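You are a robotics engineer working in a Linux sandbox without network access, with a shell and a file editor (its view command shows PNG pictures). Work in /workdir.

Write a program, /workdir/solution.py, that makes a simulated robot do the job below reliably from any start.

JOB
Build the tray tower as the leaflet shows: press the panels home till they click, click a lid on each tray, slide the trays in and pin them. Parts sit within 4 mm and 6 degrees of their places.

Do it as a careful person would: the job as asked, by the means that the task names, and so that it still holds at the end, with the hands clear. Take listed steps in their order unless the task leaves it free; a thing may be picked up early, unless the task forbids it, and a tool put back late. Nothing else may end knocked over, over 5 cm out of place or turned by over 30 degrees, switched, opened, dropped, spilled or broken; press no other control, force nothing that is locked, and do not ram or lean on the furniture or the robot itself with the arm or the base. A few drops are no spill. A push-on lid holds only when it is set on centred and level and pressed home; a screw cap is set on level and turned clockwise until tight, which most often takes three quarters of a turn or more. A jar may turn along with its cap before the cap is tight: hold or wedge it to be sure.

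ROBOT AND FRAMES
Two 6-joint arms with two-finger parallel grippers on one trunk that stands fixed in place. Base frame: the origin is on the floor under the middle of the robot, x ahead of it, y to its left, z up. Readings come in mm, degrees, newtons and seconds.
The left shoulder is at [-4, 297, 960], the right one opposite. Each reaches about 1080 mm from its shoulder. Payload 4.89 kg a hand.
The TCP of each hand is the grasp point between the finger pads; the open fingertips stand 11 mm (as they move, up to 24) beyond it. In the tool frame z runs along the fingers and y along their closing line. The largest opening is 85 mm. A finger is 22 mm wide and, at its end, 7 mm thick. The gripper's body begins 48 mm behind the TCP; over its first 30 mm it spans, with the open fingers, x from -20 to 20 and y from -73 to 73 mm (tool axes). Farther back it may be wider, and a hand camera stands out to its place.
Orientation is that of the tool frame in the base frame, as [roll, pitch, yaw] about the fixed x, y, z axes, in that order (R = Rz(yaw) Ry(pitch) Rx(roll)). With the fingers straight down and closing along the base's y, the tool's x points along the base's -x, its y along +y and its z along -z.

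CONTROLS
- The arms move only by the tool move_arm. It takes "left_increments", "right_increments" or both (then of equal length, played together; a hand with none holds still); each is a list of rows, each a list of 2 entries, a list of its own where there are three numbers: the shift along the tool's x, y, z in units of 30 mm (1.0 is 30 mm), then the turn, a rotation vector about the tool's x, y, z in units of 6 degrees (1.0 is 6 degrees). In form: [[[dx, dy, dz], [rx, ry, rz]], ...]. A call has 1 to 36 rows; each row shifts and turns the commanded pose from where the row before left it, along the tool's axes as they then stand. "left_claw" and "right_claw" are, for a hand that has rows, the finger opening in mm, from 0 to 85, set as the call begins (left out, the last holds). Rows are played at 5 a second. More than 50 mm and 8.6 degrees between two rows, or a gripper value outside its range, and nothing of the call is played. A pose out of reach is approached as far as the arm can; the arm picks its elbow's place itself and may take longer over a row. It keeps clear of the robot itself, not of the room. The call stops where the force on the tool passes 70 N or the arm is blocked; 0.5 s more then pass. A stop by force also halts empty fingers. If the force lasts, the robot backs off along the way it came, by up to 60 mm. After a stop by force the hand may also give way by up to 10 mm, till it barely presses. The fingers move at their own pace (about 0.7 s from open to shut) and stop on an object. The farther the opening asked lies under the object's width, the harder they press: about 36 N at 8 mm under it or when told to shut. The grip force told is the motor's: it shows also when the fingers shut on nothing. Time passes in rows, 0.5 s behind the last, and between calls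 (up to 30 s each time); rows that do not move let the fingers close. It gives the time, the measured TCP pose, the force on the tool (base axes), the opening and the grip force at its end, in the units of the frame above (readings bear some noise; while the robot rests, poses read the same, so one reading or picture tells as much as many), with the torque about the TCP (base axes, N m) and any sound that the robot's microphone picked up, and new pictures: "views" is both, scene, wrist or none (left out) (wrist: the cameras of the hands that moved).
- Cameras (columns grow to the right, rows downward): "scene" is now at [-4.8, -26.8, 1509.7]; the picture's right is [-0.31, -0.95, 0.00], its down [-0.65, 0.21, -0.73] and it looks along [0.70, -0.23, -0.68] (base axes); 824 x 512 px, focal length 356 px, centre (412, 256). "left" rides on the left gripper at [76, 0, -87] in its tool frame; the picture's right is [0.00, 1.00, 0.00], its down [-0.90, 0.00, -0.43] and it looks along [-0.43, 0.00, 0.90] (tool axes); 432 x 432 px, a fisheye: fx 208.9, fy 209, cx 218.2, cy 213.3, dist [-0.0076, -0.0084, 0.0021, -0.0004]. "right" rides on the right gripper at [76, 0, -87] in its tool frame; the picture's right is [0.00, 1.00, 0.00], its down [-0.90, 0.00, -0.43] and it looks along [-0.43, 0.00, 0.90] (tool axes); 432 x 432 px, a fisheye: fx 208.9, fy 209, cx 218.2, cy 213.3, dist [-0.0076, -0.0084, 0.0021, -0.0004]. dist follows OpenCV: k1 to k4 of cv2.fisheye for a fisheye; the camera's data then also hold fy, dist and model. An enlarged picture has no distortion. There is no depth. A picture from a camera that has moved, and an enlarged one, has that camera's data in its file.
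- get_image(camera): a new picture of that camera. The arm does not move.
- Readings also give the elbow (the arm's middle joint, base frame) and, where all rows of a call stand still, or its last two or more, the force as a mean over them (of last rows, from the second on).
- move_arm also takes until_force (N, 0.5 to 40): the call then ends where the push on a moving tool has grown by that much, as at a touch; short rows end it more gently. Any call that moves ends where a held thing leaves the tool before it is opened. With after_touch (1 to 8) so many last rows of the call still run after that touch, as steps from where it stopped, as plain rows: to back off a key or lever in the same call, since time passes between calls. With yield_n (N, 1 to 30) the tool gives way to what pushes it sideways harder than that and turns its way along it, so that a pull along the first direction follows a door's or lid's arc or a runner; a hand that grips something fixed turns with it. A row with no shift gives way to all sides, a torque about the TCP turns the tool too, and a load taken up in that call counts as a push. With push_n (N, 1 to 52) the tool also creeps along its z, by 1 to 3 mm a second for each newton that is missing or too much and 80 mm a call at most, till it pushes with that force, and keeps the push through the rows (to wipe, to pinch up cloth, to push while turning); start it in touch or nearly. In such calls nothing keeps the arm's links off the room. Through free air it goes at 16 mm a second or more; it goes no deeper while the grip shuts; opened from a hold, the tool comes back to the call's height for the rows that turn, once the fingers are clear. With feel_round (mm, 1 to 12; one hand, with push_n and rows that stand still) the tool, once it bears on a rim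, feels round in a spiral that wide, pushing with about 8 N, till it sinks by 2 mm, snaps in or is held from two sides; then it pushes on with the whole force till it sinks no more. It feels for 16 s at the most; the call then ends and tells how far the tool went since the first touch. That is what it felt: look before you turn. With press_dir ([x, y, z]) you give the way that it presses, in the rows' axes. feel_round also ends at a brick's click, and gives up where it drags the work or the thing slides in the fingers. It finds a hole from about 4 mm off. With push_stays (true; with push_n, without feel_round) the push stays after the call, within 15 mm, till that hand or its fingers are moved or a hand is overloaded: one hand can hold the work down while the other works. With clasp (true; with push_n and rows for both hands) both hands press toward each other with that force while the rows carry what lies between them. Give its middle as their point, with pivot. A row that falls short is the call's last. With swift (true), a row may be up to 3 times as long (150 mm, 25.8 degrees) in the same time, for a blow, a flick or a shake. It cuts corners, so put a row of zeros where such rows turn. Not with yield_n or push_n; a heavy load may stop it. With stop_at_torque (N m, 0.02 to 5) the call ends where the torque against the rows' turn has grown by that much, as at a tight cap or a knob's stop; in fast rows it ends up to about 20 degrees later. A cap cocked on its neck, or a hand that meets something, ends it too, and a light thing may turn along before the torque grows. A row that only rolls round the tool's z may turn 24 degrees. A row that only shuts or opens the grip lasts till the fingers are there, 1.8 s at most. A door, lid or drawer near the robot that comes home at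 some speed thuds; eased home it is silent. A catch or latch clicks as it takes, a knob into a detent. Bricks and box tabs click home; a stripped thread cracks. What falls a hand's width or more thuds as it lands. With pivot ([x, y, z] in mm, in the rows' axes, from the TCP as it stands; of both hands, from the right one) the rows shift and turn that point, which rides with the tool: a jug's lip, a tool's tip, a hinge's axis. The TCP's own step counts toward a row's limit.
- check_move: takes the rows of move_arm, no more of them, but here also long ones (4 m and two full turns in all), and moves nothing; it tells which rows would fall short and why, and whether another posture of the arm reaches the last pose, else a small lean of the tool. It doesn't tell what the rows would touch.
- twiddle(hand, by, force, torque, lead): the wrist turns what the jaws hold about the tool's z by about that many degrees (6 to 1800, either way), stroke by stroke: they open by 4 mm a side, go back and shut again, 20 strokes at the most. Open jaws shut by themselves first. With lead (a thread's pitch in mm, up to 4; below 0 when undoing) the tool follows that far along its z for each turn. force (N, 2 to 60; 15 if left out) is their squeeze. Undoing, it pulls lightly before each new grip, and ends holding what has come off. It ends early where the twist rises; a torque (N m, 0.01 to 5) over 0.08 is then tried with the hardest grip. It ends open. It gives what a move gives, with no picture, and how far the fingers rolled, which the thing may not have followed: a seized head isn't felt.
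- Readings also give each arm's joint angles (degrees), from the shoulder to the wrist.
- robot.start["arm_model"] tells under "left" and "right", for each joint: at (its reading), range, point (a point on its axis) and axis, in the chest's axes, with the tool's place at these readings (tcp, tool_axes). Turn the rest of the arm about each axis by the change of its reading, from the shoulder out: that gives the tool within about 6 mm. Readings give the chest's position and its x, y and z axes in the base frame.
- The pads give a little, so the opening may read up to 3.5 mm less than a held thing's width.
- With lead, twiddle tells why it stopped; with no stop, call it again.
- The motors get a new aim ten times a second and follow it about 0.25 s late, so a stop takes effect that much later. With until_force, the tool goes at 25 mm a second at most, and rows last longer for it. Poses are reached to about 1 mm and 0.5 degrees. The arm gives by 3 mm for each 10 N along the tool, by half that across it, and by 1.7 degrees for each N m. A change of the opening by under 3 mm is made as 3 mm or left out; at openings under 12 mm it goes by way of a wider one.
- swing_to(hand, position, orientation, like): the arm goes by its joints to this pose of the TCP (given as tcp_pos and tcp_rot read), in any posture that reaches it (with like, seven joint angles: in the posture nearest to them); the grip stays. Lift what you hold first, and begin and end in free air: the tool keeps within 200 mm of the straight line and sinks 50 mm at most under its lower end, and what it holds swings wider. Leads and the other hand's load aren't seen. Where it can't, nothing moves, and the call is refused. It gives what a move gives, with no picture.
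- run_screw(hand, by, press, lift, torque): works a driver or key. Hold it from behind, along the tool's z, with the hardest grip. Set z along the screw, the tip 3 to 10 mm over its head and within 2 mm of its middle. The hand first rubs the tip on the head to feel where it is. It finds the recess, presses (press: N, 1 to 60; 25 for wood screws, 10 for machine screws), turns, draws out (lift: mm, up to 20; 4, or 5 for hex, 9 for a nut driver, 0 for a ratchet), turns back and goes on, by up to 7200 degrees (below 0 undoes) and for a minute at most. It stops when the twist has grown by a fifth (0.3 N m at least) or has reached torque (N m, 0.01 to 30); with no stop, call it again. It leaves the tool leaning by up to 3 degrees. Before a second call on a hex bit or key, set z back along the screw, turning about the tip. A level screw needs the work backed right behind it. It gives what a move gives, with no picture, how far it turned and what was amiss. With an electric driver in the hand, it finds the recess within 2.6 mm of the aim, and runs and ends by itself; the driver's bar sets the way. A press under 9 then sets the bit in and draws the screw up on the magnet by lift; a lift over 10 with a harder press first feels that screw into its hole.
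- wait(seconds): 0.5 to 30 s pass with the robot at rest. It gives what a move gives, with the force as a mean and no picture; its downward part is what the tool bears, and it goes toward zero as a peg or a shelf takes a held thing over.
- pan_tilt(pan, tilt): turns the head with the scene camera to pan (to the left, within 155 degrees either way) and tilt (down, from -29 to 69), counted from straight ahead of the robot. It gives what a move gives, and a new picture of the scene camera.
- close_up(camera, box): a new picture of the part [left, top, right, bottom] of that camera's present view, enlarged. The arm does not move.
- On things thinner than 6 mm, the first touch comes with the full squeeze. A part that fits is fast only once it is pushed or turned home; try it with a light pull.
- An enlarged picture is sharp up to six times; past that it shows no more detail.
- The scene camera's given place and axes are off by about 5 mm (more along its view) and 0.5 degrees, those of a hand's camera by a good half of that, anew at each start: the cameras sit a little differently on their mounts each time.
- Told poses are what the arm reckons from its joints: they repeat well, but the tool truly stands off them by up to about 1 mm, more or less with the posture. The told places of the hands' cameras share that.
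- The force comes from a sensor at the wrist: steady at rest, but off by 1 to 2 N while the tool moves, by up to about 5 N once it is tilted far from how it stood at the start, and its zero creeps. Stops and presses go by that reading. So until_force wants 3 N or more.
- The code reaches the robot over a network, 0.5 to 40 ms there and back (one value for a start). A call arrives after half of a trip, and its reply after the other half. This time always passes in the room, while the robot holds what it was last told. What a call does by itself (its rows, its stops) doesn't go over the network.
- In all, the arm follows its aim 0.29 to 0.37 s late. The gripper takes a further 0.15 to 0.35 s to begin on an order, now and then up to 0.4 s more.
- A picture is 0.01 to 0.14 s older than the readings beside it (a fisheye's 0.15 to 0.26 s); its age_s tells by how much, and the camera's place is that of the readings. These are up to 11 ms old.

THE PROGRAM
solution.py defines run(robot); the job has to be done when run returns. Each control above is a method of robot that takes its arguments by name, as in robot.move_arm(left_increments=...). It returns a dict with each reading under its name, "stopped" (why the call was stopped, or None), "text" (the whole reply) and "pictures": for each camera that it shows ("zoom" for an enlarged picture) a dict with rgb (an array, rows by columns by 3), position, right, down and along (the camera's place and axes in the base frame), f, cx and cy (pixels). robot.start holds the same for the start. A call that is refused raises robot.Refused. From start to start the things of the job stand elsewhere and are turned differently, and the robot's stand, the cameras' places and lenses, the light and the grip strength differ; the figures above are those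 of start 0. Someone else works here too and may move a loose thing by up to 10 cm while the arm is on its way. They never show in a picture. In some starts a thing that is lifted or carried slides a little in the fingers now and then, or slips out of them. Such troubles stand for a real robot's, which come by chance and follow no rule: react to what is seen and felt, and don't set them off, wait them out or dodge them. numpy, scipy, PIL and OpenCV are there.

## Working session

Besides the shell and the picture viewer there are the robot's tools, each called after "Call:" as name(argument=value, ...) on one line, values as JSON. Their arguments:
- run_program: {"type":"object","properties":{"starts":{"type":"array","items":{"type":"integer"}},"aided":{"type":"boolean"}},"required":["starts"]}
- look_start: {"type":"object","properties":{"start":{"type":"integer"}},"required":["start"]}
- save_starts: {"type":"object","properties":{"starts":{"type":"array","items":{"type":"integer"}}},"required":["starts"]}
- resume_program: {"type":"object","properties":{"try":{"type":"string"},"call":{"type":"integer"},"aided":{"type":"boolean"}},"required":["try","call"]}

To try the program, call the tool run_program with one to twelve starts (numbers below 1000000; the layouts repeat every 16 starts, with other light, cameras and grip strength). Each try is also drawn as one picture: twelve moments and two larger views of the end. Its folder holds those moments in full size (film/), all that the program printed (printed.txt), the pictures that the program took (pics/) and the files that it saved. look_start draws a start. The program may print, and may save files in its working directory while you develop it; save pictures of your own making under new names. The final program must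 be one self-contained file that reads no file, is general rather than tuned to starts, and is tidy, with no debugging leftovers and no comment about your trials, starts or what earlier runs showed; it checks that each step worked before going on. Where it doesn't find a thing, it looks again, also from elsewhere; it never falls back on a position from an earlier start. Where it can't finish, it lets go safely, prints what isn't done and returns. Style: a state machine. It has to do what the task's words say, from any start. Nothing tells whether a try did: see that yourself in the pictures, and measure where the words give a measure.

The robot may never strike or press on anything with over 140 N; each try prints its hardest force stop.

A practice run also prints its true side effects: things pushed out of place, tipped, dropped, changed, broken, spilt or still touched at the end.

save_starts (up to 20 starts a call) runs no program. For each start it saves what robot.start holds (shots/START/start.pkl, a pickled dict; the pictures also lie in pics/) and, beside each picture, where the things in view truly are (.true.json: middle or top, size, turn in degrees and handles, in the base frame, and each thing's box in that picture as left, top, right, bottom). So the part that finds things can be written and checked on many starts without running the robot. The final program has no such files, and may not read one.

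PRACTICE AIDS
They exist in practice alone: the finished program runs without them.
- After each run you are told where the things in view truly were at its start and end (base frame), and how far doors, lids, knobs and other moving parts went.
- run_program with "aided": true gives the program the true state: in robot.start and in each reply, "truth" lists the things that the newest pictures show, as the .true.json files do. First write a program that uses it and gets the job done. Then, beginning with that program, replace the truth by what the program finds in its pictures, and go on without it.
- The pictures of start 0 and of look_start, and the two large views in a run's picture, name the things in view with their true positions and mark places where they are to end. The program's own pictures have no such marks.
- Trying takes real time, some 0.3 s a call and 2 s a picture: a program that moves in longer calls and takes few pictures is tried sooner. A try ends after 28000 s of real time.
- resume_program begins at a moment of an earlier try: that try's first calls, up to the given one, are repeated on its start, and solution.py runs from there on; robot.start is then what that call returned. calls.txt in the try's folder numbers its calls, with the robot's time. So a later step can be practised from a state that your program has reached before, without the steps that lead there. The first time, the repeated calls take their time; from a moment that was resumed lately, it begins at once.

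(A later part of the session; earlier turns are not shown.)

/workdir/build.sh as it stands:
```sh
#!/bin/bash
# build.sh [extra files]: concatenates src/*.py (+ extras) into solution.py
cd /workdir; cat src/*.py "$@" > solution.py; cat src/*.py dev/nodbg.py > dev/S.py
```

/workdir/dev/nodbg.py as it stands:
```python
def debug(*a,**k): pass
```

```bash
cd /workdir && cat src/g_plan.py
```

```text
# ---------------------------------------------------------------- choosing grasps and places

class State(Enum):
    SURVEY = auto()
    SEARCH = auto()
    PLAN = auto()
    PICK = auto()
    CARRY = auto()
    PRESS = auto()
    SLIDE = auto()
    THREAD = auto()
    LAY = auto()
    RELEASE = auto()
    CHECK = auto()
    RECOVER = auto()
    FINISH = auto()
    DONE = auto()


HOVER = 55.0        # the height over a grasp from which the hand looks, and to which it lifts
AMPLE = 14.0        # more room than this makes a move no better
LEASTS = (4, 0, -2)   # the room to spare that is asked of a move, as long as there is such a move
LEANS = (0, 10, -10, 20, -20, 30, -30, 40, -40)
TRAY_ENTRY = -100.0
TRAY_WAY_OUT = (0, -30, 35)
LONGEST_SEARCH = 45.0   # seconds spent on looking for a free spot
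FACING = -90.0      # on the table, the heading of a tray or the tower whose front is toward the robot

Grasp = namedtuple("Grasp", "tool lean width opening cost askew pinch tipped", defaults=(False, (0, 0, 10), None))
Move = namedtuple("Move", "thing seat hand grasp")


def grasps_at(spot, yaws, width, opening, cost=0.0, leans=LEANS, askew=False):
    """Tool poses in a part's frame that pinch it at the spot, with the pads' lowest corner at the spot's height."""
    def tool(yaw, lean):
        tips = shift(np.clip(0.24 * lean, -7, 7), 0, 11 * abs(np.sin(np.radians(lean))))
        return shift(*spot) @ turn("z", yaw) @ tips @ pointing(0, lean) @ shift(z=-fingertip(width))

    return [Grasp(tool(yaw, lean), lean, width, opening, cost + max(0.1 * lean, -0.15 * lean), askew)
            for yaw in yaws for lean in leans]


def knob_grasps(height, width, length):
    """Pinches of an oblong knob. Those askew may turn the part; they only serve to fetch it from a corner."""
    spot = (0, 0, height)
    return (grasps_at(spot, ACROSS, width, width + 17) + grasps_at(spot, LENGTHWISE, length, length + 17, 2)
            + grasps_at(spot, (70, 110, -70, -110), width, width + 26, 9, LEANS[3:], askew=True)
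            + grasps_at(spot, (20, 160, -20, -160), length, length + 17, 11, LEANS[3:], askew=True))


def lying_grasps(width, depth, align, height, angles, cost=0.0):
    """Pinches across the y of a part that lies on either side, with the fingers at the angles to its z.

    The pads reach depth under its middle. Of the heights at which they meet it, align picks the one that is height.
    """
    pad = gripper_boxes(width)[0].wire(0.25) * (1, 0, 1)
    grasps = []
    for side, roll, angle in itertools.product((0, 180), (0, 180), angles):
        tool = pointing(0, -angle) @ turn("z", roll)
        tool = shift(x=-depth - apply(tool, pad)[:, 0].min()) @ tool
        meeting = pad[apply(tool, pad)[:, 0] < depth + 0.6]
        tool = turn("z", side) @ shift(z=height - align(apply(tool, meeting)[:, 2])) @ tool
        grasps.append(Grasp(tool, angle, width, min(width + 14, OPEN), cost + 3 * (not roll),
                            pinch=meeting.mean(axis=0)))
    return grasps


def tab_grasps(foot_width):
    """Pinches of a lying panel's tabs, close to its shoulders."""
    return (lying_grasps(30, 2.4, np.min, PANEL_HEIGHT + 0.6, (30, 37, 45), 6)
            + lying_grasps(30, 2.4, np.min, PANEL_HEIGHT + 1.2, (90, 105), 5)
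            + lying_grasps(foot_width, 2.4, np.max, -1.8, (90, 105, 135, 145), 4)
            + lying_grasps(foot_width, 2.4, np.max, -3.5, (75,), 5))


def tipping_grasp(yaw, far, tilt, tips, width, cost, short=0.0):
    """A grasp of an overturned part that cannot lay it flat, but can stand it on its far edge at the tilt.

    The far edge and the pose of the fingertips are given in the part's frame, turned by the yaw. The edge is aimed
    short of its place by so many mm.
    """
    side = turn("z", yaw)
    return Grasp(side @ tips @ shift(z=-fingertip(width)), 90, width, width + 17, cost, askew=True,
                 tipped=side @ shift(x=far - short) @ turn("y", tilt) @ shift(x=-far) @ inv(side))


def rim_grasps(yaw, near, far, thickness, leans=(0, 20, -20, -32)):
    """Pinches through the thickness of a part's near rim. Fingers that lean turn the part as they shut."""
    def grasp(lean, skew, roll):
        tips = shift(near + 14, 0, thickness / 2) @ turn("z", skew) @ turn("y", 90 + lean) @ turn("z", roll)
        swing = (far - near - 14) * (np.cos(np.radians(50)) - np.cos(np.radians(50 - lean)))
        return tipping_grasp(yaw, far, 50 - lean, tips, thickness, 8 + abs(skew) / 15 + abs(lean) / 4, swing)

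    return [grasp(*angles) for angles in itertools.product(leans, (0, 20, -20, 40, -40), (90, -90))]


def edge_grasps(half_width):
    """Rim pinches of a panel that stands on a long edge, to lay it down on either face."""
    faces = [shift(z=PANEL_THICKNESS / 2) @ turn("y", face) @ shift(z=-PANEL_HEIGHT / 2) for face in (90, -90)]
    return [grasp._replace(tool=inv(lying) @ grasp.tool, tipped=inv(lying) @ grasp.tipped @ lying)
            for lying, yaw in itertools.product(faces, (90, -90))
            for grasp in rim_grasps(yaw, -half_width, half_width, PANEL_THICKNESS, (0, 20, -20))]


def under_grasps(yaw, along, far, width):
    """Pinches across a part that lies upside down, with the fingers slanting toward its far end."""
    return [tipping_grasp(yaw, far, min(70, 120 - lean), shift(along, 0, 12 - 11 * np.sin(np.radians(lean)))
                          @ turn("y", lean), width, 10) for lean in (45, 55, 65)]


ACROSS, LENGTHWISE = (90, -90), (0, 180)
GRASPS = {
    **dict.fromkeys(PANELS, grasps_at((0, 0, PANEL_HEIGHT - 22), ACROSS, PANEL_THICKNESS, 24, 0, (0, 10, 20, 30, 40))
                    + grasps_at((0, 0, PANEL_HEIGHT - 22), ACROSS, PANEL_THICKNESS, 24, 4, (-10, -20, -30, -40))),
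    "top": knob_grasps(TOP_PLATE + 3, 14, 44),
    "lid": knob_grasps(LID_PLATE + 1.3, 12, 36),
    "pin": grasps_at((0, 0, PIN_LENGTH - PIN_HEAD + 2), range(0, 360, 30), 18, 38),
}
LYING_GRASPS = {
    "back": [grasp for height in (105, 70, 35) for grasp in lying_grasps(68, 2.4, np.mean, height, (35, 45, 55, 90))]
            + tab_grasps(40) + edge_grasps(34),
    "purple": tab_grasps(60) + edge_grasps(45),
    "teal": tab_grasps(74) + edge_grasps(45),
    "pin": lying_grasps(18, 6, np.mean, PIN_LENGTH - PIN_HEAD / 2, (35, 45, 55, 90))
           + [grasp for height in (90, 50) for grasp in lying_grasps(6, 3.5, np.mean, height, (45, 90), 4)],
    "top": [grasp for yaw, near, far in ((0, -42, 42), (180, -42, 42), (90, -45, 54), (-90, -54, 45))
            for grasp in rim_grasps(yaw, near, far, TOP_PLATE)],
    "lid": [grasp for yaw in LENGTHWISE for grasp in rim_grasps(yaw, -27, 27, LID_PLATE)]
           + [grasp for yaw in ACROSS for grasp in under_grasps(yaw, -20, 44, 54)],
    **dict.fromkeys(TRAYS, rim_grasps(0, -27, 27, 15) + rim_grasps(180, -27, 27, 15)
                    + under_grasps(90, -56, 44, 26) + under_grasps(90, -20, 44, 54) + under_grasps(-90, -20, 74, 54)),
}
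TRAY_GRASPS = (grasps_at((0, -65, 2), ACROSS, 26, 40, 1, LEANS + (15, 25, 35))
               + grasps_at((0, 0, 3), ACROSS, 54, 68) + grasps_at((0, 25, 3), ACROSS, 54, 68, 1))
OPEN_TRAY_GRASPS = (grasps_at((0, -57.5, 4.5), LENGTHWISE, 33, 48, 2) + grasps_at((0, 42.5, 4.5), LENGTHWISE, 3, 20, 6)
                    + grasps_at((25.5, 0, 4.5), ACROSS, 3, 20, 6) + grasps_at((-25.5, 0, 4.5), ACROSS, 3, 20, 6))


def grasps_of(thing):
    """The ways to hold a part. A closed tray can be lifted by its lid, and the base by its top or else by a panel."""
    handles = ([child for child in thing.children if child.kind in ("lid", "top")]
               or [child for child in thing.children if child.fitted])
    riders = [grasp._replace(tool=child.offset @ grasp.tool, cost=grasp.cost + 1)
              for child in handles for grasp in GRASPS[child.kind] if not grasp.askew]
    grasps = TRAY_GRASPS + (riders or OPEN_TRAY_GRASPS) if thing.kind in TRAYS else GRASPS.get(thing.kind, riders)
    if thing.fallen:
        return [grasp for grasp in grasps + LYING_GRASPS.get(thing.kind, [])
                if (thing.place @ grasp.tool)[2, 2] < -0.45]
    return grasps


def in_tower(thing):
    return thing.kind in TRAYS and isinstance(thing.parent, Thing)


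def approach(thing, grasp):
    """The shift from which a hand comes to a thing: from above, but from the front to a tray in the tower."""
    if thing.fallen:
        return -HOVER * (thing.place @ grasp.tool)[:3, 2]
    return thing.parent.place[:3, :3] @ TRAY_WAY_OUT if in_tower(thing) else HOVER * UP


def lift(thing):
    """The shift that takes a thing clear of what it rests in."""
    if in_tower(thing):
        return thing.parent.place[:3, :3] @ (0, TRAY_ENTRY - 12, 2)
    return HOVER * (thing.place[:3, 2] if slant(thing.place) < 30 else UP)


def resting(thing):
    """How a part rests on a level plane: upright, but a panel or the pin on the side that is now its lower one."""
    if thing.kind not in HOLDERS:
        return EYE
    lying = turn("y", -90 if thing.place[2, 0] > 0 else 90) @ shift(*-thing.shape.middle)
    return shift(z=-apply(lying, thing.shape.wire)[:, 2].min()) @ lying


class Seat:
    """Where a part is to go: a pose on its parent (None: on the table), and the shifts that lead there."""

    def __init__(self, parent, offset, lead_in, action, way_out=(0, 0, HOVER)):
        self.parent, self.offset, self.lead_in, self.action, self.way_out = parent, offset, lead_in, action, way_out

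    @property
    def frame(self):
        return EYE if self.parent is None else self.parent.place

    def place(self, off=(0, 0, 0)):
        return self.frame @ shift(*off) @ self.offset


def table_seat(place, grasp):
    if grasp.tipped is None:
        return Seat(None, place, [(0, 0, 35)], State.LAY)
    place = place @ grasp.tipped
    return Seat(None, place, [(0, 0, 35)], State.LAY, -HOVER * (place @ grasp.tool)[:3, 2])


def lid_seats(tray):
    return [Seat(tray, ON_TRAY @ turn("z", yaw), [(0, 0, 45), (0, 0, 9)], State.PRESS) for yaw in (0, 180)]


def holder_seats(holder, kind):
    yaws, lead_in = (range(0, 360, 30), (70, 47)) if kind == "pin" else ((0, 180), (45, 17))
    return [Seat(holder, IN_HOLDER[kind] @ turn("z", yaw), [(0, 0, z) for z in lead_in], State.LAY) for yaw in yaws]


def tower_seats(base, kind):
    offset = IN_TOWER[kind]
    if kind in TRAYS:
        return [Seat(base, offset, [(0, TRAY_ENTRY - 12, 45), (0, TRAY_ENTRY, 7)], State.SLIDE, TRAY_WAY_OUT)]
    if kind == "pin":
        return [Seat(base, offset @ turn("z", yaw), [(0, 0, 140)], State.THREAD, (0, -10, HOVER))
                for yaw in range(0, 360, 30)]
    if kind == "top":
        return [Seat(base, offset, [(0, 0, 45), (0, 0, 13)], State.PRESS)]
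    if kind == "back":
        return [Seat(base, offset, [(0, 0, 45), (0, 0, 17)], State.PRESS)]
    return [Seat(base, offset, [(0, -16, 45), (0, -3, 17)], State.PRESS)]


class Planner:
    """Chooses the next part to move, the hand, the grasp and the seat."""

    def __init__(self, room, parts, hands):
        self.room, self.parts, self.hands = room, parts, hands
        self.base = parts["base"]
        self.favourite = None
        self.failures = Counter()
        self.seat_margins = {}   # those worked out for the move that is being chosen

    def note_failure(self, move):
        self.failures[move.thing, move.hand, move.grasp.tool.tobytes()] += 1

    def forget_failure(self, move):
        self.failures[move.thing, move.hand, move.grasp.tool.tobytes()] -= 1

    def bed(self, thing):
        """The things that a fallen one may rest on, so that the hand has to come close to them."""
        return [other for other in self.room.things if thing.fallen and not other.root.doubt]

    def pick_margin(self, hand, thing, grasp):
        tools = [shift(*way) @ thing.place @ grasp.tool for way in np.linspace(0, approach(thing, grasp), 4)]
        return self.room.margin(hand, tools, grasp.opening, ignore=[thing],
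                                beside=self.bed(thing) + thing.root.family())

    def seat_margin(self, hand, thing, grasp, seat):
        stops = list(seat.lead_in) + [np.array(seat.lead_in[-1]) / 2, (0, 0, 0)]
        beside = seat.parent.root.family() if seat.parent else self.bed(thing)
        margin = self.room.margin(hand, [seat.place(off) @ grasp.tool for off in stops], grasp.width,
                                  (thing, inv(grasp.tool)), beside=beside)
        if margin < LEASTS[-1]:
            return margin
        leaving = [seat.place(off) @ grasp.tool for off in ((0, 0, 0), seat.way_out)]
        return min(margin, self.room.margin(hand, leaving, grasp.width + 10, ignore=thing.family(), beside=beside))

    def known_seat_margin(self, hand, thing, grasp, seat):
        scene = tuple(other.offset.tobytes() for other in self.room.standing() if other is not thing)
        key = hand, thing, grasp.tool.tobytes(), seat.offset.tobytes(), scene
        if key not in self.seat_margins:
            self.seat_margins[key] = self.seat_margin(hand, thing, grasp, seat)
        return self.seat_margins[key]

    def holds(self, thing, action, steepest=90):
        """Each hand and grasp with its cost, the cheapest first. Pressing is best done upright."""
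        options = [(grasp.cost + 0.004 * grasp.lean ** 2 * (action is State.PRESS) + 3 * (hand is not self.favourite)
                    + 2 * (not hand.calibrated) + 4 * self.failures[thing, hand, grasp.tool.tobytes()], hand, grasp)
                   for hand in self.hands if hand.usable for grasp in grasps_of(thing)
                   if action is State.LAY or grasp.tipped is None
                   if action is not State.PRESS or (abs(grasp.lean) <= steepest and not grasp.askew)]
        return sorted(options, key=lambda option: option[0])

    def has_way(self, move):
        thing, seat, hand, grasp = move
        over, before = shift(*lift(thing)) @ thing.place @ grasp.tool, seat.place(seat.lead_in[0]) @ grasp.tool
        return self.room.route(hand, over, before, grasp.width, (thing, inv(grasp.tool))) is not None

    def direct(self, things, seats, least, steepest=90):
        """The best move that takes one of the things straight to one of the seats, or None."""
        best, best_mark = None, -np.inf
        options = [hold + (thing,) for thing in things for hold in self.holds(thing, seats[0].action, steepest)]
        for cost, hand, grasp, thing in sorted(options, key=lambda option: option[0]):
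            for seat in seats:
                needed = max(least, best_mark + cost + 0.01)
                if needed > AMPLE:
                    return best
                margin = min(self.known_seat_margin(hand, thing, grasp, seat), AMPLE)
                if margin >= needed:
                    margin = min(margin, self.pick_margin(hand, thing, grasp))
                    if margin >= needed and self.has_way(Move(thing, seat, hand, grasp)):
                        best, best_mark = Move(thing, seat, hand, grasp), margin - cost
        return best

    def can_seat(self, thing, seats, least, steepest=90):
        """Whether some hand could put the thing into one of the seats, were it holding it."""
        return any(self.known_seat_margin(hand, thing, grasp, seat) >= least
                   for _, hand, grasp in self.holds(thing, seats[0].action, steepest) for seat in seats)

    def can_pick(self, things, least):
        return any(self.pick_margin(hand, thing, grasp) >= least
                   for thing in things for _, hand, grasp in self.holds(thing, State.LAY))

    def free_spots(self, thing, best_yaw):
        """Poses that keep clear of the table's edges and of all other things, the nearest first.

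        They are on the table; but a part that lies flat may also go on top of the rack or the base.
        """
        table, lying = self.room.table.place, thing.kind in HOLDERS
        x, y, _ = apply(inv(table), thing.place[:3, 3])
        spacing, clearance = (20, 7) if lying or thing is self.base else (40, 16)
        steps = spacing * np.arange(-16, 17)
        spots = sorted(itertools.product(steps, steps, range(-180, 180, 30)),
                       key=lambda spot: np.hypot(*spot[:2]) + abs(spot[2]) * (not lying))
        others, attitude = self.room.boxes(thing.family()), resting(thing)
        solids, centres = Boxes(others), np.array([[box.frame[:3, 3] for box in others]])
        decks = [deck.boxes()[0] for deck in (self.parts["rack"], self.base) if deck.known and thing.kind in PANELS]
        for dx, dy, yaw in spots:
            spot = table @ flat(x + dx, y + dy, 0, best_yaw + yaw)
            height = max([0] + [2 * deck.half[2] for deck in decks
                                if np.all(np.abs(apply(inv(deck.frame), spot[:3, 3])[:2]) < deck.half[:2] - 36)])
            spot = shift(z=height) @ spot @ attitude
            points = apply(inv(table) @ spot, thing.shape.wire)
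            if points[:, :2].min() < 20 or points[:, 0].max() > 480 or points[:, 1].max() > TABLE_SIZE[1] - 20:
                continue
            own = Boxes(box.placed(spot) for box in thing.shape.boxes)
            if (solids.clearance(apply(shift(z=clearance * bool(height)) @ table, points)[None])[0] > clearance - 0.5
                    and own.clearance(centres)[0] > 1):
                yield spot

    def relocation(self, thing, least, suits):
        """A move to a free spot on the table at which suits() holds, or None."""
        holds = [(self.pick_margin(hand, thing, grasp), cost, hand, grasp)
                 for cost, hand, grasp in self.holds(thing, State.LAY)]
        holds = sorted((hold for hold in holds if hold[0] >= least), key=lambda hold: hold[1] - min(hold[0], AMPLE))
        deadline = time.process_time() + LONGEST_SEARCH
        for place in itertools.islice(self.free_spots(thing, FACING), 800 if holds else 0):
            if time.process_time() > deadline:
                break
            moves = (Move(thing, table_seat(place, grasp), hand, grasp) for _, _, hand, grasp in holds[:10])
            move = next((move for move in moves
                         if self.seat_margin(move.hand, thing, move.grasp, move.seat) >= least + 2), None)
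            if move:
                with thing.imagined(place):
                    good = suits()
                if good and self.has_way(move):
                    return move
        return None

    def stands_well(self, thing, least):
        """Whether a tray can go straight into the tower, or the tower can take all that is still out."""
        if thing.kind in TRAYS:
            return self.direct([thing], tower_seats(self.base, thing.kind), least) is not None
        return thing is not self.base or not self.parts["top"].fitted or all(
            self.can_seat(self.parts[name], tower_seats(self.base, name), least)
            for name in TRAYS + ("pin",) if not self.parts[name].fitted)

    def clearings(self, things, least):
        """Moves that take a neighbour out of the way of the hand that is to pick up one of the things."""
        for other in self.room.standing():
            if other not in things and grasps_of(other):
                with other.imagined(shift(z=-TABLE_HEIGHT)):
                    helps = self.can_pick(things, least + 4)
                if helps:
                    yield self.relocation(other, least, lambda: self.can_pick(things, least + 4)
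                                          and self.stands_well(other, least + 2))

    def options(self, things, seats, least):
        """Moves toward getting one of the things into a seat, the plainest first; None for each that fails."""
        host, roomy, steepest = seats[0].parent, least + 2, 20 if least > 0 else 40
        if not self.stands_well(self.base, least):
            yield self.relocation(self.base, least, lambda: self.stands_well(self.base, least + 6))
        yield self.direct(things, seats, least, steepest=30 if least > 0 else 90)
        if not self.can_pick(things, least):
            yield from self.clearings(things, least)
        elif things[0].parent is not None:
            yield self.relocation(host, least, lambda: self.direct(things, seats, roomy, steepest))
        elif self.can_seat(things[0], seats, roomy, steepest):
            for thing in things:
                yield self.relocation(thing, least, lambda: self.direct([thing], seats, roomy, steepest))
        else:
            if not self.can_pick([host], least):
                yield from self.clearings([host], least)
            yield self.relocation(host, least, lambda: self.can_seat(things[0], seats, least + 6, steepest)
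                                  and self.stands_well(host, roomy))

    def homes(self, thing):
        """The seats in the holder that a part came from, if it has one."""
        holder = self.parts.get(HOLDERS.get(thing.kind))
        return holder_seats(holder, thing.kind) if holder and holder.known else []

    def rescues(self, thing, seats, least):
        """Moves that take a fallen thing to one of the seats, to its holder, or to where it lies better."""
        homes = self.homes(thing)
        if thing.kind in PANELS:   # turned round in the rack, it may be hard to get into the tower
            goals = [goal for goal in (seats, homes[:1], homes[1:] * (least <= 0)) if goal]
        else:
            goals = [goal for goal in (seats, homes) if goal]
        for goal in goals:
            yield self.direct([thing], goal, least)
        if self.can_pick([thing], least):
            yield self.relocation(thing, least, lambda: thing.kind not in HOLDERS
                                  or any(self.direct([thing], goal, least + 2) for goal in goals))
        else:
            yield from self.clearings([thing], least)

    def put_away(self, move):
        """A seat for the held thing that is no step forward: its holder, or a free spot on the table."""
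        thing, _, hand, grasp = move
        grasp = grasp._replace(tool=inv(thing.offset))
        spots = self.free_spots(thing, heading(inv(self.room.table.place) @ thing.place))
        seats = itertools.chain(self.homes(thing), (table_seat(spot, grasp) for spot in itertools.islice(spots, 200)))
        return next((seat for seat in seats if self.seat_margin(hand, thing, grasp, seat) >= 0), None)

    def next_move(self, name):
        """The next move toward fitting the named part, or None if there is none."""
        part, self.seat_margins = self.parts[name], {}
        things, seats = [part], tower_seats(self.base, name)
        if name in TRAYS and not part.children:
            things, seats = [thing for thing in self.room.standing() if thing.kind == "lid"], lid_seats(part)
        ready = seats[0].parent.known and not seats[0].parent.fallen
        searches = [self.rescues(thing, seats if ready and thing in things else [], least)
                    for thing in self.room.fallen() for least in LEASTS]
        things = [thing for thing in things if thing.known and not thing.fallen]
        searches += [self.options(things, seats, least) for least in LEASTS if ready and things]
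        return next(filter(None, itertools.chain(*searches)), None)
```

```bash
cd /workdir && cat dev/x9.py && cat dev/dbg.py && ls runs | tail -15 && cat runs/045_start81/printed.txt | tail -30
```

```text
exec(open('why17.py').read().split("\nif __name__")[0])
name,pl=loadplan('045_start81',900,81); room=pl.room; h=pl.hands[0]
print(h.rest.round(1),h.aim.round(1),pl.hands[1].rest[:3,3],sep='\n')
for t in (h.rest,h.aim): print(why(room,h,t,24),h.arm.solve(t[None])[0])
print(room.route(h,h.aim,h.rest,24,None) is not None)
path=glide(h.arm,h.aim,h.rest); print(None if path is None else room.margins(h,path,24).round(0))


import pickle, time as _t
np.set_printoptions(precision=2, suppress=True, linewidth=220)
_n = [0]
import builtins as _b
def _log(*a):
    with open('log.txt', 'a') as f: _b.print(*a, file=f)
def print(*a, **k):
    _log(*a)
    _n.append(0)
    if len(_n) < 8 or 'Not done' in str(a[0]) or 'is built' in str(a[0]): _b.print(*a)
_truth=[None]
_NAMES={'back':'tower back','purple':'purple tower side','teal':'teal tower side','top':'tower top','pin':'locking pin','base':'tower base','lid':'tray lid',**{c:c+' drill tray' for c in TRAYS}}
def _miss(name, place):
    k=name.split()[0]; w=SHAPES[k].wire; c=apply(place,(w.min(0)+w.max(0))/2)
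    ts=[t for t in (_truth[0] or []) if t['name']==_NAMES[k]]
    if not ts: return None,None
    t=min(ts,key=lambda t:np.linalg.norm(t['centre']-c)); return t['centre']-c,t
def debug(*a, fit=None, held=None):
    if held is not None and _truth[0]:
        d0,t=_miss(a[1],held[0]@held[1]); d1,_=_miss(a[1],fit.place)
        if t: a+=('TRUE-prior',(d0@held[0][:3,:3]).round(1),'-fit',(d1@held[0][:3,:3]).round(1),'tilt',t['tilt'],round(float(slant(fit.place)),1))
    tag = ''
    if fit is not None:
        pic = fit.pictures[0]
        if not hasattr(pic, 'tag'):
            _n[0] += 1; pic.tag = _n[0]; pic.fits = []
        pic.fits.append(dict(name=a[:2], place=fit.place, members=[(next((k for k, v in SHAPES.items() if v is s), None) or next(k + '*' for k, v in FALLEN_SHAPES.items() if v is s), o) for s, o in fit.members],
                             blockers=[(b.frame, b.half) for b in fit.blockers], play=fit.play, mount=fit.mount, prior=getattr(fit, 'prior', None), held=held, truth=_truth[0]))
        d = {k: v for k, v in pic.__dict__.items() if k != 'boxes'}
        d['rgb'] = pic.rgb.astype('uint8'); d['boxes'] = [(b.frame, b.half) for b in pic.boxes]
        pickle.dump(d, open(f'f{pic.tag:03d}.pkl', 'wb')); tag = f'#{pic.tag}.{len(pic.fits)-1}'
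    _log('  ', *[f'{x:.2f}' if isinstance(x, (float, np.floating)) else x for x in a], tag)
_fi = Fit.__init__
def _init(self, members, place, *a, **k):
    self.prior = place; _fi(self, members, place, *a, **k)
Fit.__init__ = _init
_call = Link.call
def _c(self, control, **k):
    r = _call(self, control, **k)
    if r.get('clock', 0) > 3500: raise SystemExit('runaway')
    if r.get('truth'): _truth[0]=r['truth']['things'] if isinstance(r['truth'],dict) else r['truth']
    ex = [l for l in r['text'].split('\n') if l.startswith('heard')]
    if ex or (r.get('stopped') and 'until_force' not in k): _log('     *', control, r.get('stopped'), ex)
    if 'blocked' in str(r.get('stopped')): _log(r['text']); pickle.dump((k, {a: b for a, b in r.items() if a != 'pictures'}), open(f'b{len(_n):03d}.pkl', 'wb'))
    return r
Link.call = _c
_nm = Planner.next_move
def _next(self, name):
    m = _nm(self, name); _n[0] += 1
    st = {t.name: dict(offset=t.offset, parent=t.parent and t.parent.name, doubt=t.doubt, fallen=t.fallen, fitted=t.fitted, last=t.last) for t in self.room.things + [self.room.table]}
    pickle.dump((name, st, [(h.rest, h.aim, h.calibrated, h.usable) for h in self.hands], self.favourite.name), open(f'p{_n[0]:03d}.pkl', 'wb'))
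    if m is None: _log('   noplan', f'p{_n[0]:03d}')
    return m
Planner.next_move = _next
035_start76
035_start77
035_start78
035_start79
035_start80
035_start81
035_start82
035_start83
035_start84
036_start81
041_start81
042_start81
043_start81
044_start81
045_start81
search: cannot find: back
```

```bash
cd /workdir && cat src/d_arm.py && cat src/h_eyes.py
```

```text
# ---------------------------------------------------------------- the shape of the robot

HANDS = ("left", "right")
CAMERA_TILT = 25.5
CAMERA = shift(76.4, 0, -86.4) @ turn("y", -CAMERA_TILT) @ turn("z", 90)
OPEN = 85.0


def fingertip(gap):
    """How far the fingertips stand beyond the TCP at this opening."""
    return 11 + 0.95 * (np.sqrt(57.15 ** 2 - (gap / 2 - 5) ** 2) - 43.1)


def gripper_boxes(gap):
    """The gripper in the tool frame; the first two boxes are the finger pads."""
    tip, half = fingertip(gap), gap / 2
    pads, rest = [], []
    for side in (1, -1):
        pads.append(Box((-11, 11), (side * half, side * (half + 7.5)), (tip - 38, tip)))
        rest.append(Box((-8, 8), (side * (half + 7), side * (half + 14)), (tip - 41, tip - 6)))
        rest.append(Box((-14, 14), (side * (half + 2), side * (half + 33)), (tip - 56, tip - 40)))
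        for near, far in (((half + 8, tip - 47), (13, -80)), ((half + 26, tip - 50), (half / 3 + 50, tip - 101))):
            dy, dz = side * (far[0] - near[0]), far[1] - near[1]
            link = shift(0, side * near[0], near[1]) @ turn("x", np.degrees(np.arctan2(dz, dy)))
            rest.append(Box((-19, 19), (-5, np.hypot(dy, dz) + 5), (-7, 7), link))
    rest += [Box((-8, 8), (-27, 27), (-70, -48)), Box((-15, 15), (-27, 27), (-70, -54)),
             Box((-18, 18), (-41, 41), (-100, -66)),
             Box((-37, 37), (-26, 26), (-150, -99)), Box((-26, 26), (-37, 37), (-150, -99)),
             Box((-56, -32), (-17, 17), (-127, -83))]
    camera = Box((-14, 14), (-13, 13), (-29, -1), CAMERA)
    return pads + rest + [camera]


def ball_chain(start, end, radius, count):
    share = np.linspace(0, 1, count)[:, None]
    centres = start[..., None, :] * (1 - share) + end[..., None, :] * share
    return np.concatenate([centres, np.full(centres.shape[:-1] + (1,), float(radius))], axis=-1)


class Arm:
    """Closed-form kinematics of one arm in its elbow-up posture. The left arm is worked out in a mirror."""

    def __init__(self, model, chest):
        points, axes = np.array(model["point"]), np.array(model["axis"])
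        self.mirror = np.array([1, -np.sign(points[0, 1]), 1])
        self.foot = (points[0] + chest) * self.mirror
        across = axes[1]
        level = points - np.outer(points @ across, across)
        self.upper = np.linalg.norm(level[3] - level[1])
        self.fore = np.linalg.norm(level[4] - level[3])
        self.offsets = np.abs((points[[1, 4, 5]] - points[0]) @ across)
        self.wrist = abs((points[6] - points[5]) @ axes[5])
        self.hand = abs((np.array(model["tcp"]) - points[5]) @ axes[6])
        self.limits = np.array(model["range"])[[0, 1, 3, 4, 5, 6]]

    def solve(self, tools):
        """For tool poses: the joint angles, the reach to spare, and balls (x, y, z, radius) that fill the links."""
        x_axis, z_axis, tcp = (tools[..., :3, i] * self.mirror for i in (0, 2, 3))
        centre = tcp - self.hand * z_axis
        span = centre - self.foot
        flat_span = np.maximum(np.hypot(span[..., 0], span[..., 1]), self.offsets[2] + 1)
        pan = np.arctan2(span[..., 1], span[..., 0]) - np.arcsin(self.offsets[2] / flat_span)
        ahead = np.stack([np.cos(pan), np.sin(pan), 0 * pan], axis=-1)
        inward = np.cross(UP, ahead)
        link = unit(np.cross(z_axis, inward))
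        wrist = centre - self.wrist * link - self.offsets[2] * inward
        out, up = dot(wrist - self.foot, ahead), (wrist - self.foot)[..., 2]
        length = np.hypot(out, up)
        cosine = (length ** 2 - self.upper ** 2 - self.fore ** 2) / (2 * self.upper * self.fore)
        bend = np.arccos(np.clip(cosine, -1, 1))
        lift = np.arctan2(out, up) - np.arctan2(self.fore * np.sin(bend), self.upper + self.fore * np.cos(bend))
        pitch = lift + bend + np.arctan2(link[..., 2], dot(link, ahead))
        swing = np.arccos(np.clip(dot(z_axis, inward), -1, 1))
        roll = np.arctan2(dot(np.cross(-link, x_axis), z_axis), dot(-link, x_axis))
        joints = np.degrees(np.stack([pan, lift, bend, pitch, swing, roll], axis=-1))
        elbow = self.foot + self.upper * (np.sin(lift)[..., None] * ahead + np.cos(lift)[..., None] * UP)
        shoulder_in, fore_in, wrist_in = (offset * inward for offset in self.offsets)
        balls = np.concatenate([
            ball_chain(self.foot + shoulder_in, elbow + shoulder_in, 58, 8),
            ball_chain(elbow + 25 * inward, elbow + 145 * inward, 62, 3),
            ball_chain(elbow + fore_in, wrist + fore_in + 35 * unit(wrist - elbow), 43, 10),
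            ball_chain(wrist - 13 * inward, wrist + wrist_in, 45, 5),
            ball_chain(wrist + wrist_in - 15 * link, centre, 44, 4),
            ball_chain(centre - 20 * z_axis, centre + 80 * z_axis, 43, 5)], axis=-2)
        balls[..., :3] *= self.mirror
        return joints, self.upper + self.fore - length, balls


# ---------------------------------------------------------------- keeping track of things

SURE = 0.6           # the share of a part's edges that has to show where it is expected
EXACT = 1.5          # the doubt that a close look leaves at the most
HAND_DOUBT = 6.0
SCENE_DOUBT = 20.0
OVERVIEWS = [(yaw, pitch, distance) for distance in (340, 420) for pitch in (10, 25, 40, 55)
             for yaw in (0, 35, -35, 80, -80)]
SIDES = ((0, 15), (80, 28), (-80, 28), (0, 42), (40, 20), (-40, 20), (120, 15), (-120, 15))
FLIPS = (EYE, turn("x", 180), turn("y", 180), turn("z", 180))
TRAY_VIEWS = list(itertools.product((0, 40, -40, 90, -90), (0, 12, 25), (195, 250)))
FRONT_VIEWS = list(itertools.product((0, 25, -25, 60, -60), (18, 30, 42), (300, 350, 400)))


class Sight(Enum):
    THERE = auto()
    DOUBTFUL = auto()
    GONE = auto()
    HIDDEN = auto()


def verdict(fit, least=20):
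    if fit.silhouette < least:
        return Sight.HIDDEN
    return Sight.THERE if fit.match > SURE else Sight.DOUBTFUL if fit.match > 0.42 else Sight.GONE


def above_table(shape, place):
    """The pose, raised if need be so that the shape does not reach into the table."""
    return shift(z=max(0.0, TABLE_HEIGHT - apply(place, shape.points)[:, 2].min())) @ place


def nearest_home(holder, part, place):
    """The pose of a part in its holder that is turned the most like the place."""
    return min(holder_seats(holder, part.kind), key=lambda seat: difference(seat.place(), place)[1]).offset


class Eyes:
    """Finds the things with the three cameras and keeps their places up to date."""

    def __init__(self, link, room, parts, hands):
        self.link, self.room, self.parts, self.hands = link, room, parts, hands
        self.base = parts["base"]
        self.scene_lens = Picture(link.robot.start["pictures"]["scene"])
        self.looks = Counter()   # by hand and spot

    def scene_picture(self, data, grow=8.0):
        """A picture of the head's camera, in which the arms, grown by so many mm, hide what is behind them."""
        boxes = [box.placed(hand.place, 8) for hand in self.hands for box in gripper_boxes(hand.gap)]
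        balls = np.vstack([hand.arm.solve(hand.place)[2] + (0, 0, 0, grow) for hand in self.hands])
        return Picture(data, EYE, boxes, balls)

    def work_area(self):
        """Points that span the part of the table that the arms can reach."""
        return apply(self.room.table.place, list(itertools.product(
            np.linspace(0, 560, 8), np.linspace(0, TABLE_SIZE[1], 10), (0, 130))))

    def find_table(self, data):
        """Finds the table and with it the wall. No outline of an arm may pass for one of its edges."""
        self.scene_lens = picture = self.scene_picture(data, grow=30)
        ahead = picture.frame[:3, 2]
        place, score = find_table([picture], np.degrees(np.arctan2(ahead[1], ahead[0])) + 15)
        fit = Fit(self.room.table.members(), place, picture, (16, 16, 4, 0.2, 0.2, 2))
        debug("table", score, fit.match)
        if score < 0.5 or fit.match < 0.65:
            raise Setback("the table is not in view")
        self.room.table.put(levelled(fit.place))
        self.room.table.doubt = SCENE_DOUBT

    def scan_scene(self):
        leaflet = apply(self.room.table.place, [(640, 250, 280), (640, 750, 280)])
        data = self.link.picture("scene", self.scene_lens, np.vstack([self.work_area(), leaflet]))
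        for thing in self.room.missing():
            self.find(thing, self.scene_picture(data), SCENE_DOUBT)

    def find(self, thing, picture, doubt):
        """Looks all over the table for a thing that should stand on it."""
        if thing.kind in HOLDERS or (thing.kind in LOOSE and thing.losses > 1):
            return
        finder = Finder(picture, self.room.table.place, self.room.boxes(thing.family(), 2))
        place = finder.find(thing.members(), thing.last, swing=35 if thing.kind == "leaflet" else 180)
        debug("find", thing.name, None if place is None else (place[:2, 3], heading(place)))
        if place is not None:
            thing.put(place)
            thing.doubt, thing.fallen = doubt, False

    def fit(self, thing, place, picture, play):
        """Fits a thing near the place; the bare base and the top also the other way round."""
        blockers = self.room.boxes(thing.family(), 1)
        fit = Fit(thing.members(), place, picture, play, blockers, shift(*thing.middle) if thing.fallen else None)
        if thing.kind in NEARLY_SYMMETRIC and not thing.children and not thing.fallen:
            turned = Fit(thing.members(), fit.place @ NEARLY_SYMMETRIC[thing.kind], picture, play, blockers)
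            if turned.count > 100 and turned.agreement > fit.agreement + 0.08:
                return turned
        return fit

    def locate(self, thing, picture, reach=10.0, refine=True, least=20):
        """Measures a thing near where it should stand. Keeps a result that is clearly new or, to refine, exact."""
        reach += thing.doubt
        place = thing.place if thing.fallen else levelled(thing.place)
        fit = self.fit(thing, place, picture, (reach, reach, 1.5, 0.1, 0.1, 2 + reach / 3))
        if thing.fallen:
            near = self.fit(thing, place, picture, (2.5, 2.5, 2.5, 1, 1, 1))
            fit = near if near.match > fit.match - 0.05 else fit
        debug("locate", thing.name, to_twist(inv(thing.place) @ fit.place)[[0, 1, 2, 5]], fit.quality, fit.agreement, fit.silhouette, fit.spread[[0, 1, 5]], fit=fit)
        doubt = 3 * fit.spread[:2].max()
        distance, angle = difference(thing.place, fit.place)
        moved = distance > doubt + thing.doubt + (2.5 if refine else 7) or angle > 90
        if verdict(fit) is Sight.THERE and (moved or (refine and doubt < max(thing.doubt, EXACT))):
            thing.put(above_table(thing.shape, fit.place) if thing.fallen else fit.place)
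            thing.doubt = doubt if doubt > EXACT else 0.0
        return verdict(fit, least)

    def check_holder(self, holder, picture, wanted=None):
        """Notes which parts have left the rack or the block, or have fallen back in. The wanted one has to show."""
        bare = Fit([(holder.shape, EYE)], holder.place, picture, (10, 10, 1.5, 0.1, 0.1, 5),
                   self.room.boxes([holder], 1))
        strays = [part for part in self.room.missing() if HOLDERS.get(part.kind) == holder.kind]
        for part in holder.children + strays if verdict(bare) is Sight.THERE else ():
            home = nearest_home(holder, part, part.place if part.known else part.last)
            upright, leaning = (Fit([(SHAPES[part.kind], EYE)], bare.place @ home, picture, play,
                                    self.room.boxes([part], 1))
                                for play in ((1, 1, 1, 0.2, 0.2, 1), (1.5, 1.5, 1, 1.5, 4, 1)))
            fit = leaning if leaning.match > upright.match + 0.15 else upright
            debug("holder" if part.known else "rehome", part.name, upright.match, leaning.match, fit.silhouette, to_twist(inv(bare.place @ home) @ fit.place), fit=fit)
            needed, least = (SURE, 20) if part is wanted else (0.3, 60)
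            if not part.known:
                if fit.match > 0.8 and fit.silhouette > 50:
                    part.put(home, holder)
                    part.fallen, part.doubt = False, 0.0
            elif fit.match < needed and fit.silhouette >= least:
                part.go_missing()
            elif part is wanted:
                part.put(home if fit is upright else inv(bare.place) @ fit.place, holder)

    def see_load(self, hand, picture, droop=8):
        """Measures how the held thing sits in the fingers. It counts as having slid only where that shows clearly.

        droop is the angle by which it may have swung down under its own weight.
        """
        load, pads = hand.load, hand.place @ shift(*hand.pinch)
        down = -pads[2, :3] * (1, 0, 1)
        blockers = self.room.boxes(load.family(), 1)
        searches = [(0.92, (0, 5))] if load.fallen else [(0.92, (0, 5, 10, -5, -10)), (0.75, (15, 20, 25))]
        stiffness = 0.003 if load.fallen else 0.02
        tilts = np.copysign(1, np.cross(apply(inv(pads), load.middle), down)[1]) * np.arange(-8, droop + 1, 4)

        def attempt(drop, tilt, play):
            start = pads @ shift(*(drop * down)) @ turn("y", tilt) @ inv(pads) @ load.place
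            return Fit(load.members(), start, picture, play, blockers, hand.place)

        def clearness(fit):
            return 0.6 * fit.telling + 0.4 * fit.agreement

        def mark(fit):
            twist = to_twist(inv(pads) @ fit.place @ inv(load.place) @ pads)
            drop = twist[:3] @ down
            way = max(drop, -1.5 * drop) + 2.5 * np.linalg.norm(twist[:3] - drop * down)
            return (clearness(fit) - 0.012 * way - stiffness * abs(twist[4]) - 0.02 * (fit is not firm)
                    - 0.3 * (fit.count < firm.count / 3))

        fit = firm = attempt(0, 0, (1.5, 0.7, 1.5, 0.4, 1, 0.4))
        for enough, drops in searches:
            if clearness(fit) < enough:
                fit = max([fit] + [attempt(drop, tilt, (2, 0.7, 3, 0.4, 2.5, 0.4)) for drop in drops for tilt in tilts],
                          key=mark)
        debug("load", load.name, "firm" if fit is firm else "slid", to_twist(inv(hand.place) @ fit.place @ inv(load.offset)), clearness(firm), clearness(fit), fit.agreement, fit.count, fit=fit, held=(hand.place, load.offset))
        if fit.count < 20:
            return Sight.HIDDEN
        if fit.agreement < 0.45:
            return Sight.DOUBTFUL
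        load.put(inv(hand.place) @ fit.place, hand)
        return Sight.THERE

    def see_tray(self, tray, picture):
        """Measures how far a tray has gone into the tower."""
        fit = Fit(tray.members(), tray.place, picture, (1, 14, 0.5, 0.1, 0.3, 1), self.room.boxes(tray.family(), 0.5))
        debug("tray", tray.name, to_twist(inv(tray.place) @ fit.place), fit.quality, fit.agreement, fit.count, fit.spread[:3], fit=fit)
        if fit.count > 20 and fit.agreement > 0.5:
            tray.put(tray.offset @ shift(y=to_twist(inv(tray.place) @ fit.place)[1]), tray.parent)

    def tower_picture(self, hand):
        """A picture of the tower from above its front, where nothing in the hand hides it."""
        if not hand.face(apply(self.base.place, (0, -50, 30)), FRONT_VIEWS, heading(self.base.place) + 90):
            raise Setback(f"the {hand.name} camera gets no view of the tower's front")
        return hand.picture(apply(self.base.place, self.base.wire()))

    def tray_picture(self, hand, tray, bearing):
        """A picture of a tray from where the lid in the hand does not hide it, or None."""
        if hand.face(tray.middle, TRAY_VIEWS, bearing, CAMERA_TILT):
            return hand.picture(apply(tray.place, tray.wire()))
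        return None

    def tower_gives_way(self, hand):
        """Whether the tower shows farther back than it stood, as when a tray pushes it along."""
        base = self.base
        picture, blockers = hand.picture(apply(base.place, base.wire())), self.room.boxes(base.family(), 1)
        stays, gone = (Fit(base.members(), base.place @ shift(y=back), picture, (1.5, play, 0.5, 0.1, 0.1, 1.5),
                           blockers) for back, play in ((0, 2.5), (25, 4)))
        debug("midway", "base", to_twist(inv(base.place) @ stays.place), stays.match, stays.count, to_twist(inv(base.place) @ gone.place)[1], gone.match, gone.count, fit=stays)
        return gone.match > stays.match + 0.12 and gone.count > 50

    def look_over(self, hand, point):
        """Checks all that the hand's camera shows round a point, from a new side each time; finds what is missing."""
        spot = hand.name, round(point[0] / 120), round(point[1] / 120)
        first = 3 * self.looks[spot] % len(OVERVIEWS)
        self.looks[spot] += 1
        if not hand.face(np.r_[point[:2], TABLE_HEIGHT], OVERVIEWS[first:] + OVERVIEWS[:first]):
            return
        picture = hand.picture()
        if hand.calibrated:
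            self.check_holders(picture)
            strays = any(thing.kind in HOLDERS for thing in self.room.missing())   # they may lie on anything
            for thing in self.room.standing() + [self.room.table]:
                if thing.kind in ("leaflet", "table"):
                    if thing.doubt:
                        self.locate(thing, picture, 0)
                elif picture.scale(thing.place[:3, 3]) > 0.38:
                    if self.locate(thing, picture, refine=not thing.fallen, least=45) is Sight.GONE and not strays:
                        thing.go_missing()
        for thing in self.room.missing():
            self.find(thing, picture, HAND_DOUBT)

    def check_holders(self, picture):
        for holder in (self.parts["rack"], self.parts["block"]):
            if holder.known and picture.scale(holder.place[:3, 3]) > 0.38:
                self.check_holder(holder, picture)

    def circle(self, hand, point, distances):
        """Takes the hand's camera round a point, and yields at each view that it gets to."""
        for yaw, pitch in SIDES:
            if hand.face(point, [(yaw, pitch + more, distance) for distance in distances for more in (0, 12, -12)]):
                yield

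    def fit_anyhow(self, thing, places, pictures, play):
        """The best fit of a fallen thing near the places, any way round but if in doubt as it was; or None."""
        blockers, body = self.room.boxes(thing.family()), thing.shape.boxes[0].frame
        starts = [place @ body @ flip @ inv(body) for place in places for flip in FLIPS]
        fits = [Fit(thing.members(), start, pictures[0], [play] * 6, blockers, start @ body, pictures[1:])
                for start in starts if thing.kind not in PANELS or slant(start) < 150]
        debug("anyhow", thing.name, sorted([(round(fit.agreement, 2), fit.count, i) for i, fit in enumerate(fits)], key=lambda t: -t[1] * (t[0] - .5))[:5])

        def gap(fit, points):
            return Boxes(blockers).clearance(apply(fit.place, points)[None])[0]

        def mark(fit):
            afloat = min(apply(fit.place, thing.wire())[:, 2].min() - TABLE_HEIGHT, gap(fit, thing.wire()))
            turned = difference(thing.last, fit.place)[1]
            return fit.count * (fit.agreement - 0.5 - 0.0003 * turned - 0.022 * np.clip(afloat - 1, 0, 8))

        return max((fit for fit in fits if fit.count > 60 and gap(fit, [thing.shape.middle]) > 0), key=mark,
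                   default=None)

    def likely_places(self, thing, pictures):
        """Where a fallen thing may be: where its colours show, under where it was, in its holder or in the tower."""
        leaflet = self.parts["leaflet"]
        swarm = (PinSwarm if thing.kind == "pin" else Swarm)(
            thing.members(), pictures, self.room.table.place, self.room.boxes([leaflet], 3),
            leaflet.boxes(10) if leaflet.known else [])
        drops = np.arange(0, thing.last[2, 3] - TABLE_HEIGHT + 12, 14)
        places = swarm.poses(4) + [shift(z=-drop) @ thing.last for drop in drops]
        for host, seats in ((self.parts.get(HOLDERS.get(thing.kind)), IN_HOLDER), (self.base, IN_TOWER)):
            if thing.kind in seats and host.known:
                places.append(host.place @ seats[thing.kind])
        return places

    def hunt(self, hand, point):
        """Looks round a point for parts that have gone missing and may lie anyhow, even on each other."""
        views = self.circle(hand, np.r_[point[:2], TABLE_HEIGHT], (330, 400))
        pictures = [hand.picture() for _ in itertools.islice(views, 3)]
        for picture in pictures:
            self.check_holders(picture)
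        strays = [thing for thing in self.room.missing() if thing.kind in LOOSE and thing.last is not None]
        for thing in strays + strays[:-1] if len(pictures) > 1 else ():
            if not thing.known:
                thing.fallen = True
                fit = self.fit_anyhow(thing, self.likely_places(thing, pictures), pictures, 7)
                debug("hunt", thing.name, fit and (fit.agreement, fit.count, apply(fit.place, thing.shape.middle), slant(fit.place)), fit=fit)
                if fit and fit.agreement > 0.55:
                    thing.put(fit.place)
                    self.examine(hand, thing)

    def examine(self, hand, thing):
        """Measures a fallen thing in close views from several sides; it is missing again if they do not bear it out."""
        thing.doubt = HAND_DOUBT
        pictures = [hand.picture(apply(thing.place, thing.wire()))
                    for _ in itertools.islice(self.circle(hand, thing.middle, (230, 300, 380, 460)), 3)]
        fit = self.fit_anyhow(thing, [thing.place], pictures, 5) if pictures else None
        debug("examine", thing.name, len(pictures), fit and (fit.agreement, fit.count, apply(fit.place, thing.shape.middle), slant(fit.place)), fit=fit, held=fit and (fit.place, EYE))
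        if fit is None or fit.agreement < 0.65:
            thing.put(None)
            return
        place, thing.doubt = above_table(thing.shape, fit.place), 0.0
        if thing.kind == "pin":   # it is round: its x is taken to point up
            place = place @ turn("z", np.degrees(np.arctan2(place[2, 1], place[2, 0])))
        thing.put(place)
        if slant(place) < 6:
            self.note_landing(thing)

    def note_landing(self, thing):
        """Notes whether a thing that has landed upright stands on the table, in its holder or in the tower."""
        place, holder = thing.place, self.parts.get(HOLDERS.get(thing.kind))
        if not holder and abs(place[2, 3] - TABLE_HEIGHT) < 2.5 and slant(place) < 4:
            thing.put(levelled(place))
            thing.fallen = False
        elif holder and holder.known and difference(holder.place @ IN_HOLDER[thing.kind], place)[0] < 5:
            thing.put(nearest_home(holder, thing, place), holder)
            thing.fallen = False
        elif thing.kind in TRAYS + ("pin",) and self.base.known:
            x, y, z = apply(inv(self.base.place @ IN_TOWER[thing.kind]), place[:3, 3])
            if max(abs(x), abs(z), y) < 5 and y > (-5 if thing.kind == "pin" else TRAY_ENTRY + 30):
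                thing.put(IN_TOWER[thing.kind] @ shift(y=y), self.base)
                thing.fallen, thing.fitted = False, thing.kind == "pin"

    def calibrate(self, hand):
        """Works out how the hand's camera sits on its mount, from views of the base from all sides."""
        base, sights = self.base, []
        middle = apply(base.place, (0, 0, BASE_HEIGHT))
        for _ in self.circle(hand, middle, (250, 320, 400)):
            picture = hand.picture(apply(base.place, base.wire()))
            sight, play = unit(middle - picture.eye), (base.doubt + 8, base.doubt + 8, 5, 1, 1, 5)
            fit = max((self.fit(base, shift(*(depth * sight)) @ base.place, picture, play) for depth in (0, 7, -7)),
                      key=lambda fit: fit.match)
            debug("cal", fit.quality, fit.agreement, fit.count, fit=fit)
            if verdict(fit) is Sight.THERE and fit.match > 0.8:
                if difference(base.place, fit.place)[1] > 90:
                    sights = []
                sights.append((picture.told, inv(picture.told) @ fit.place @ shift(z=BASE_HEIGHT)))
                base.put(levelled(fit.place))
                base.doubt = HAND_DOUBT
            if len(sights) == 5:
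                break
        if len(sights) < 3:
            if hand.other.calibrated:
                hand.usable = False
            else:
                base.go_missing()
            raise Setback(f"the {hand.name} camera has too few views of the base")

        def misfit(values):
            seen = base.place @ flat(*values[6:]) @ shift(z=BASE_HEIGHT)
            misses = [to_twist(inv(seen) @ camera @ from_twist(values[:6]) @ sight) / (0.3, 0.3, 0.3, 0.15, 0.15, 0.1)
                      for camera, sight in sights]
            return np.r_[np.ravel(misses), values[:6] / (3, 3, 3, 0.3, 0.3, 0.3), values[8]]

        solution = least_squares(misfit, np.zeros(10))
        debug("calibrated", hand.name, solution.x, np.abs(solution.fun).max())
        if np.abs(solution.fun).max() > 6:
            raise Setback(f"the {hand.name} camera's views of the base do not agree")
        hand.correction, hand.calibrated = from_twist(solution.x[:6]), True
        base.put(base.place @ flat(*solution.x[6:]))
        base.doubt = 0.0
```

```bash
cd /workdir && ./build.sh dev/dbg.py && cd dev && python3 x9.py; cat ../runs/045_start81/log.txt | tail -20
```

```text
[[   0.3   -0.9   -0.   -63.4]
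 [  -0.9   -0.3    0.   779.4]
 [  -0.     0.    -1.  1180. ]
 [   0.     0.     0.     1. ]]
[[ -1.    0.3  -0.  796.9]
 [  0.3   1.    0.  202.8]
 [  0.   -0.   -1.  987.8]
 [  0.    0.    0.    1. ]]
[ 363.28 -191.41 1180.  ]
bare8 [[-129.6   -18.13   99.63   81.5    90.    -20.68]]
bare30 [[ 6.4  39.58 58.78 97.84 90.07 -9.98]]
False
[ 86.  99.  99.  99.  99.  99. 100. 101. 102. 103. 105.  97.  84.  69.  51.  29.   3. -28. -56. -63. -55. -53. -25.  12.  46.  74.  95. 113. 127. 125. 121. 117. 114.
 112. 109.]
   locate top [-12.98  -5.75   0.72  -0.3 ] 0.90 0.90 128 [0.76 0.64 0.57] #6.9
   locate lid 3 [15.22  9.16 -0.15  0.11] 1.00 1.00 108 [1.4  0.35 0.94] #6.10
   locate table [-5.62 17.55  0.77 -0.19] 0.91 0.91 108 [1.69 0.89 0.12] #6.11
   locate green [-14.34 -10.74   0.79   0.08] 1.00 1.00 131 [0.28 0.27 0.35] #7.0
   locate yellow [ 2.13  0.47  0.93 -1.24] 0.91 0.92 128 [0.56 0.32 0.52] #7.1
   locate red [-18.19  -4.97  -0.34   0.14] 1.00 1.00 128 [0.48 0.45 0.35] #7.2
   locate blue [-15.97  -6.85  -0.55   0.1 ] 1.00 1.00 130 [0.3  0.29 0.36] #7.3
   locate leaflet [ 3.84  5.63 -0.14 -0.41] 1.00 1.00 32 [1.43 0.86 0.4 ] #7.4
   locate base [1.13 1.03 2.12 0.08] 0.45 0.80 131 [0.58 0.46 0.32] #7.5
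   locate top [-0.    0.   -0.72  0.  ] 0.00 0.00 0 [inf inf inf] #7.6
   locate lid 1 [-18.2  -13.02   0.45   0.16] 1.00 1.00 84 [0.62 0.93 0.81] #7.7
   locate lid 2 [-18.65  -7.42   0.67   0.05] 1.00 1.00 96 [0.44 0.71 0.62] #7.8
   locate lid 3 [-0.46 -1.9   0.74  0.1 ] 1.00 1.00 102 [0.53 0.73 0.63] #7.9
   locate lid 4 [ -6.17 -17.41   0.43  -0.16] 1.00 0.96 102 [0.54 0.49 0.59] #7.10
   locate table [ 0.9  -6.14 -0.74  0.32] 0.75 0.75 79 [0.9  1.11 0.16] #7.11
search: cannot find: back
   
   -- RECOVER 148.80 
   -- SEARCH 148.80 
rest [ -63.44  779.36 1180.  ] aim [796.93 202.82 987.75] [np.float64(8.220188273419112), np.float64(30.0), np.float64(30.0), np.float64(30.0)] ['back']
```

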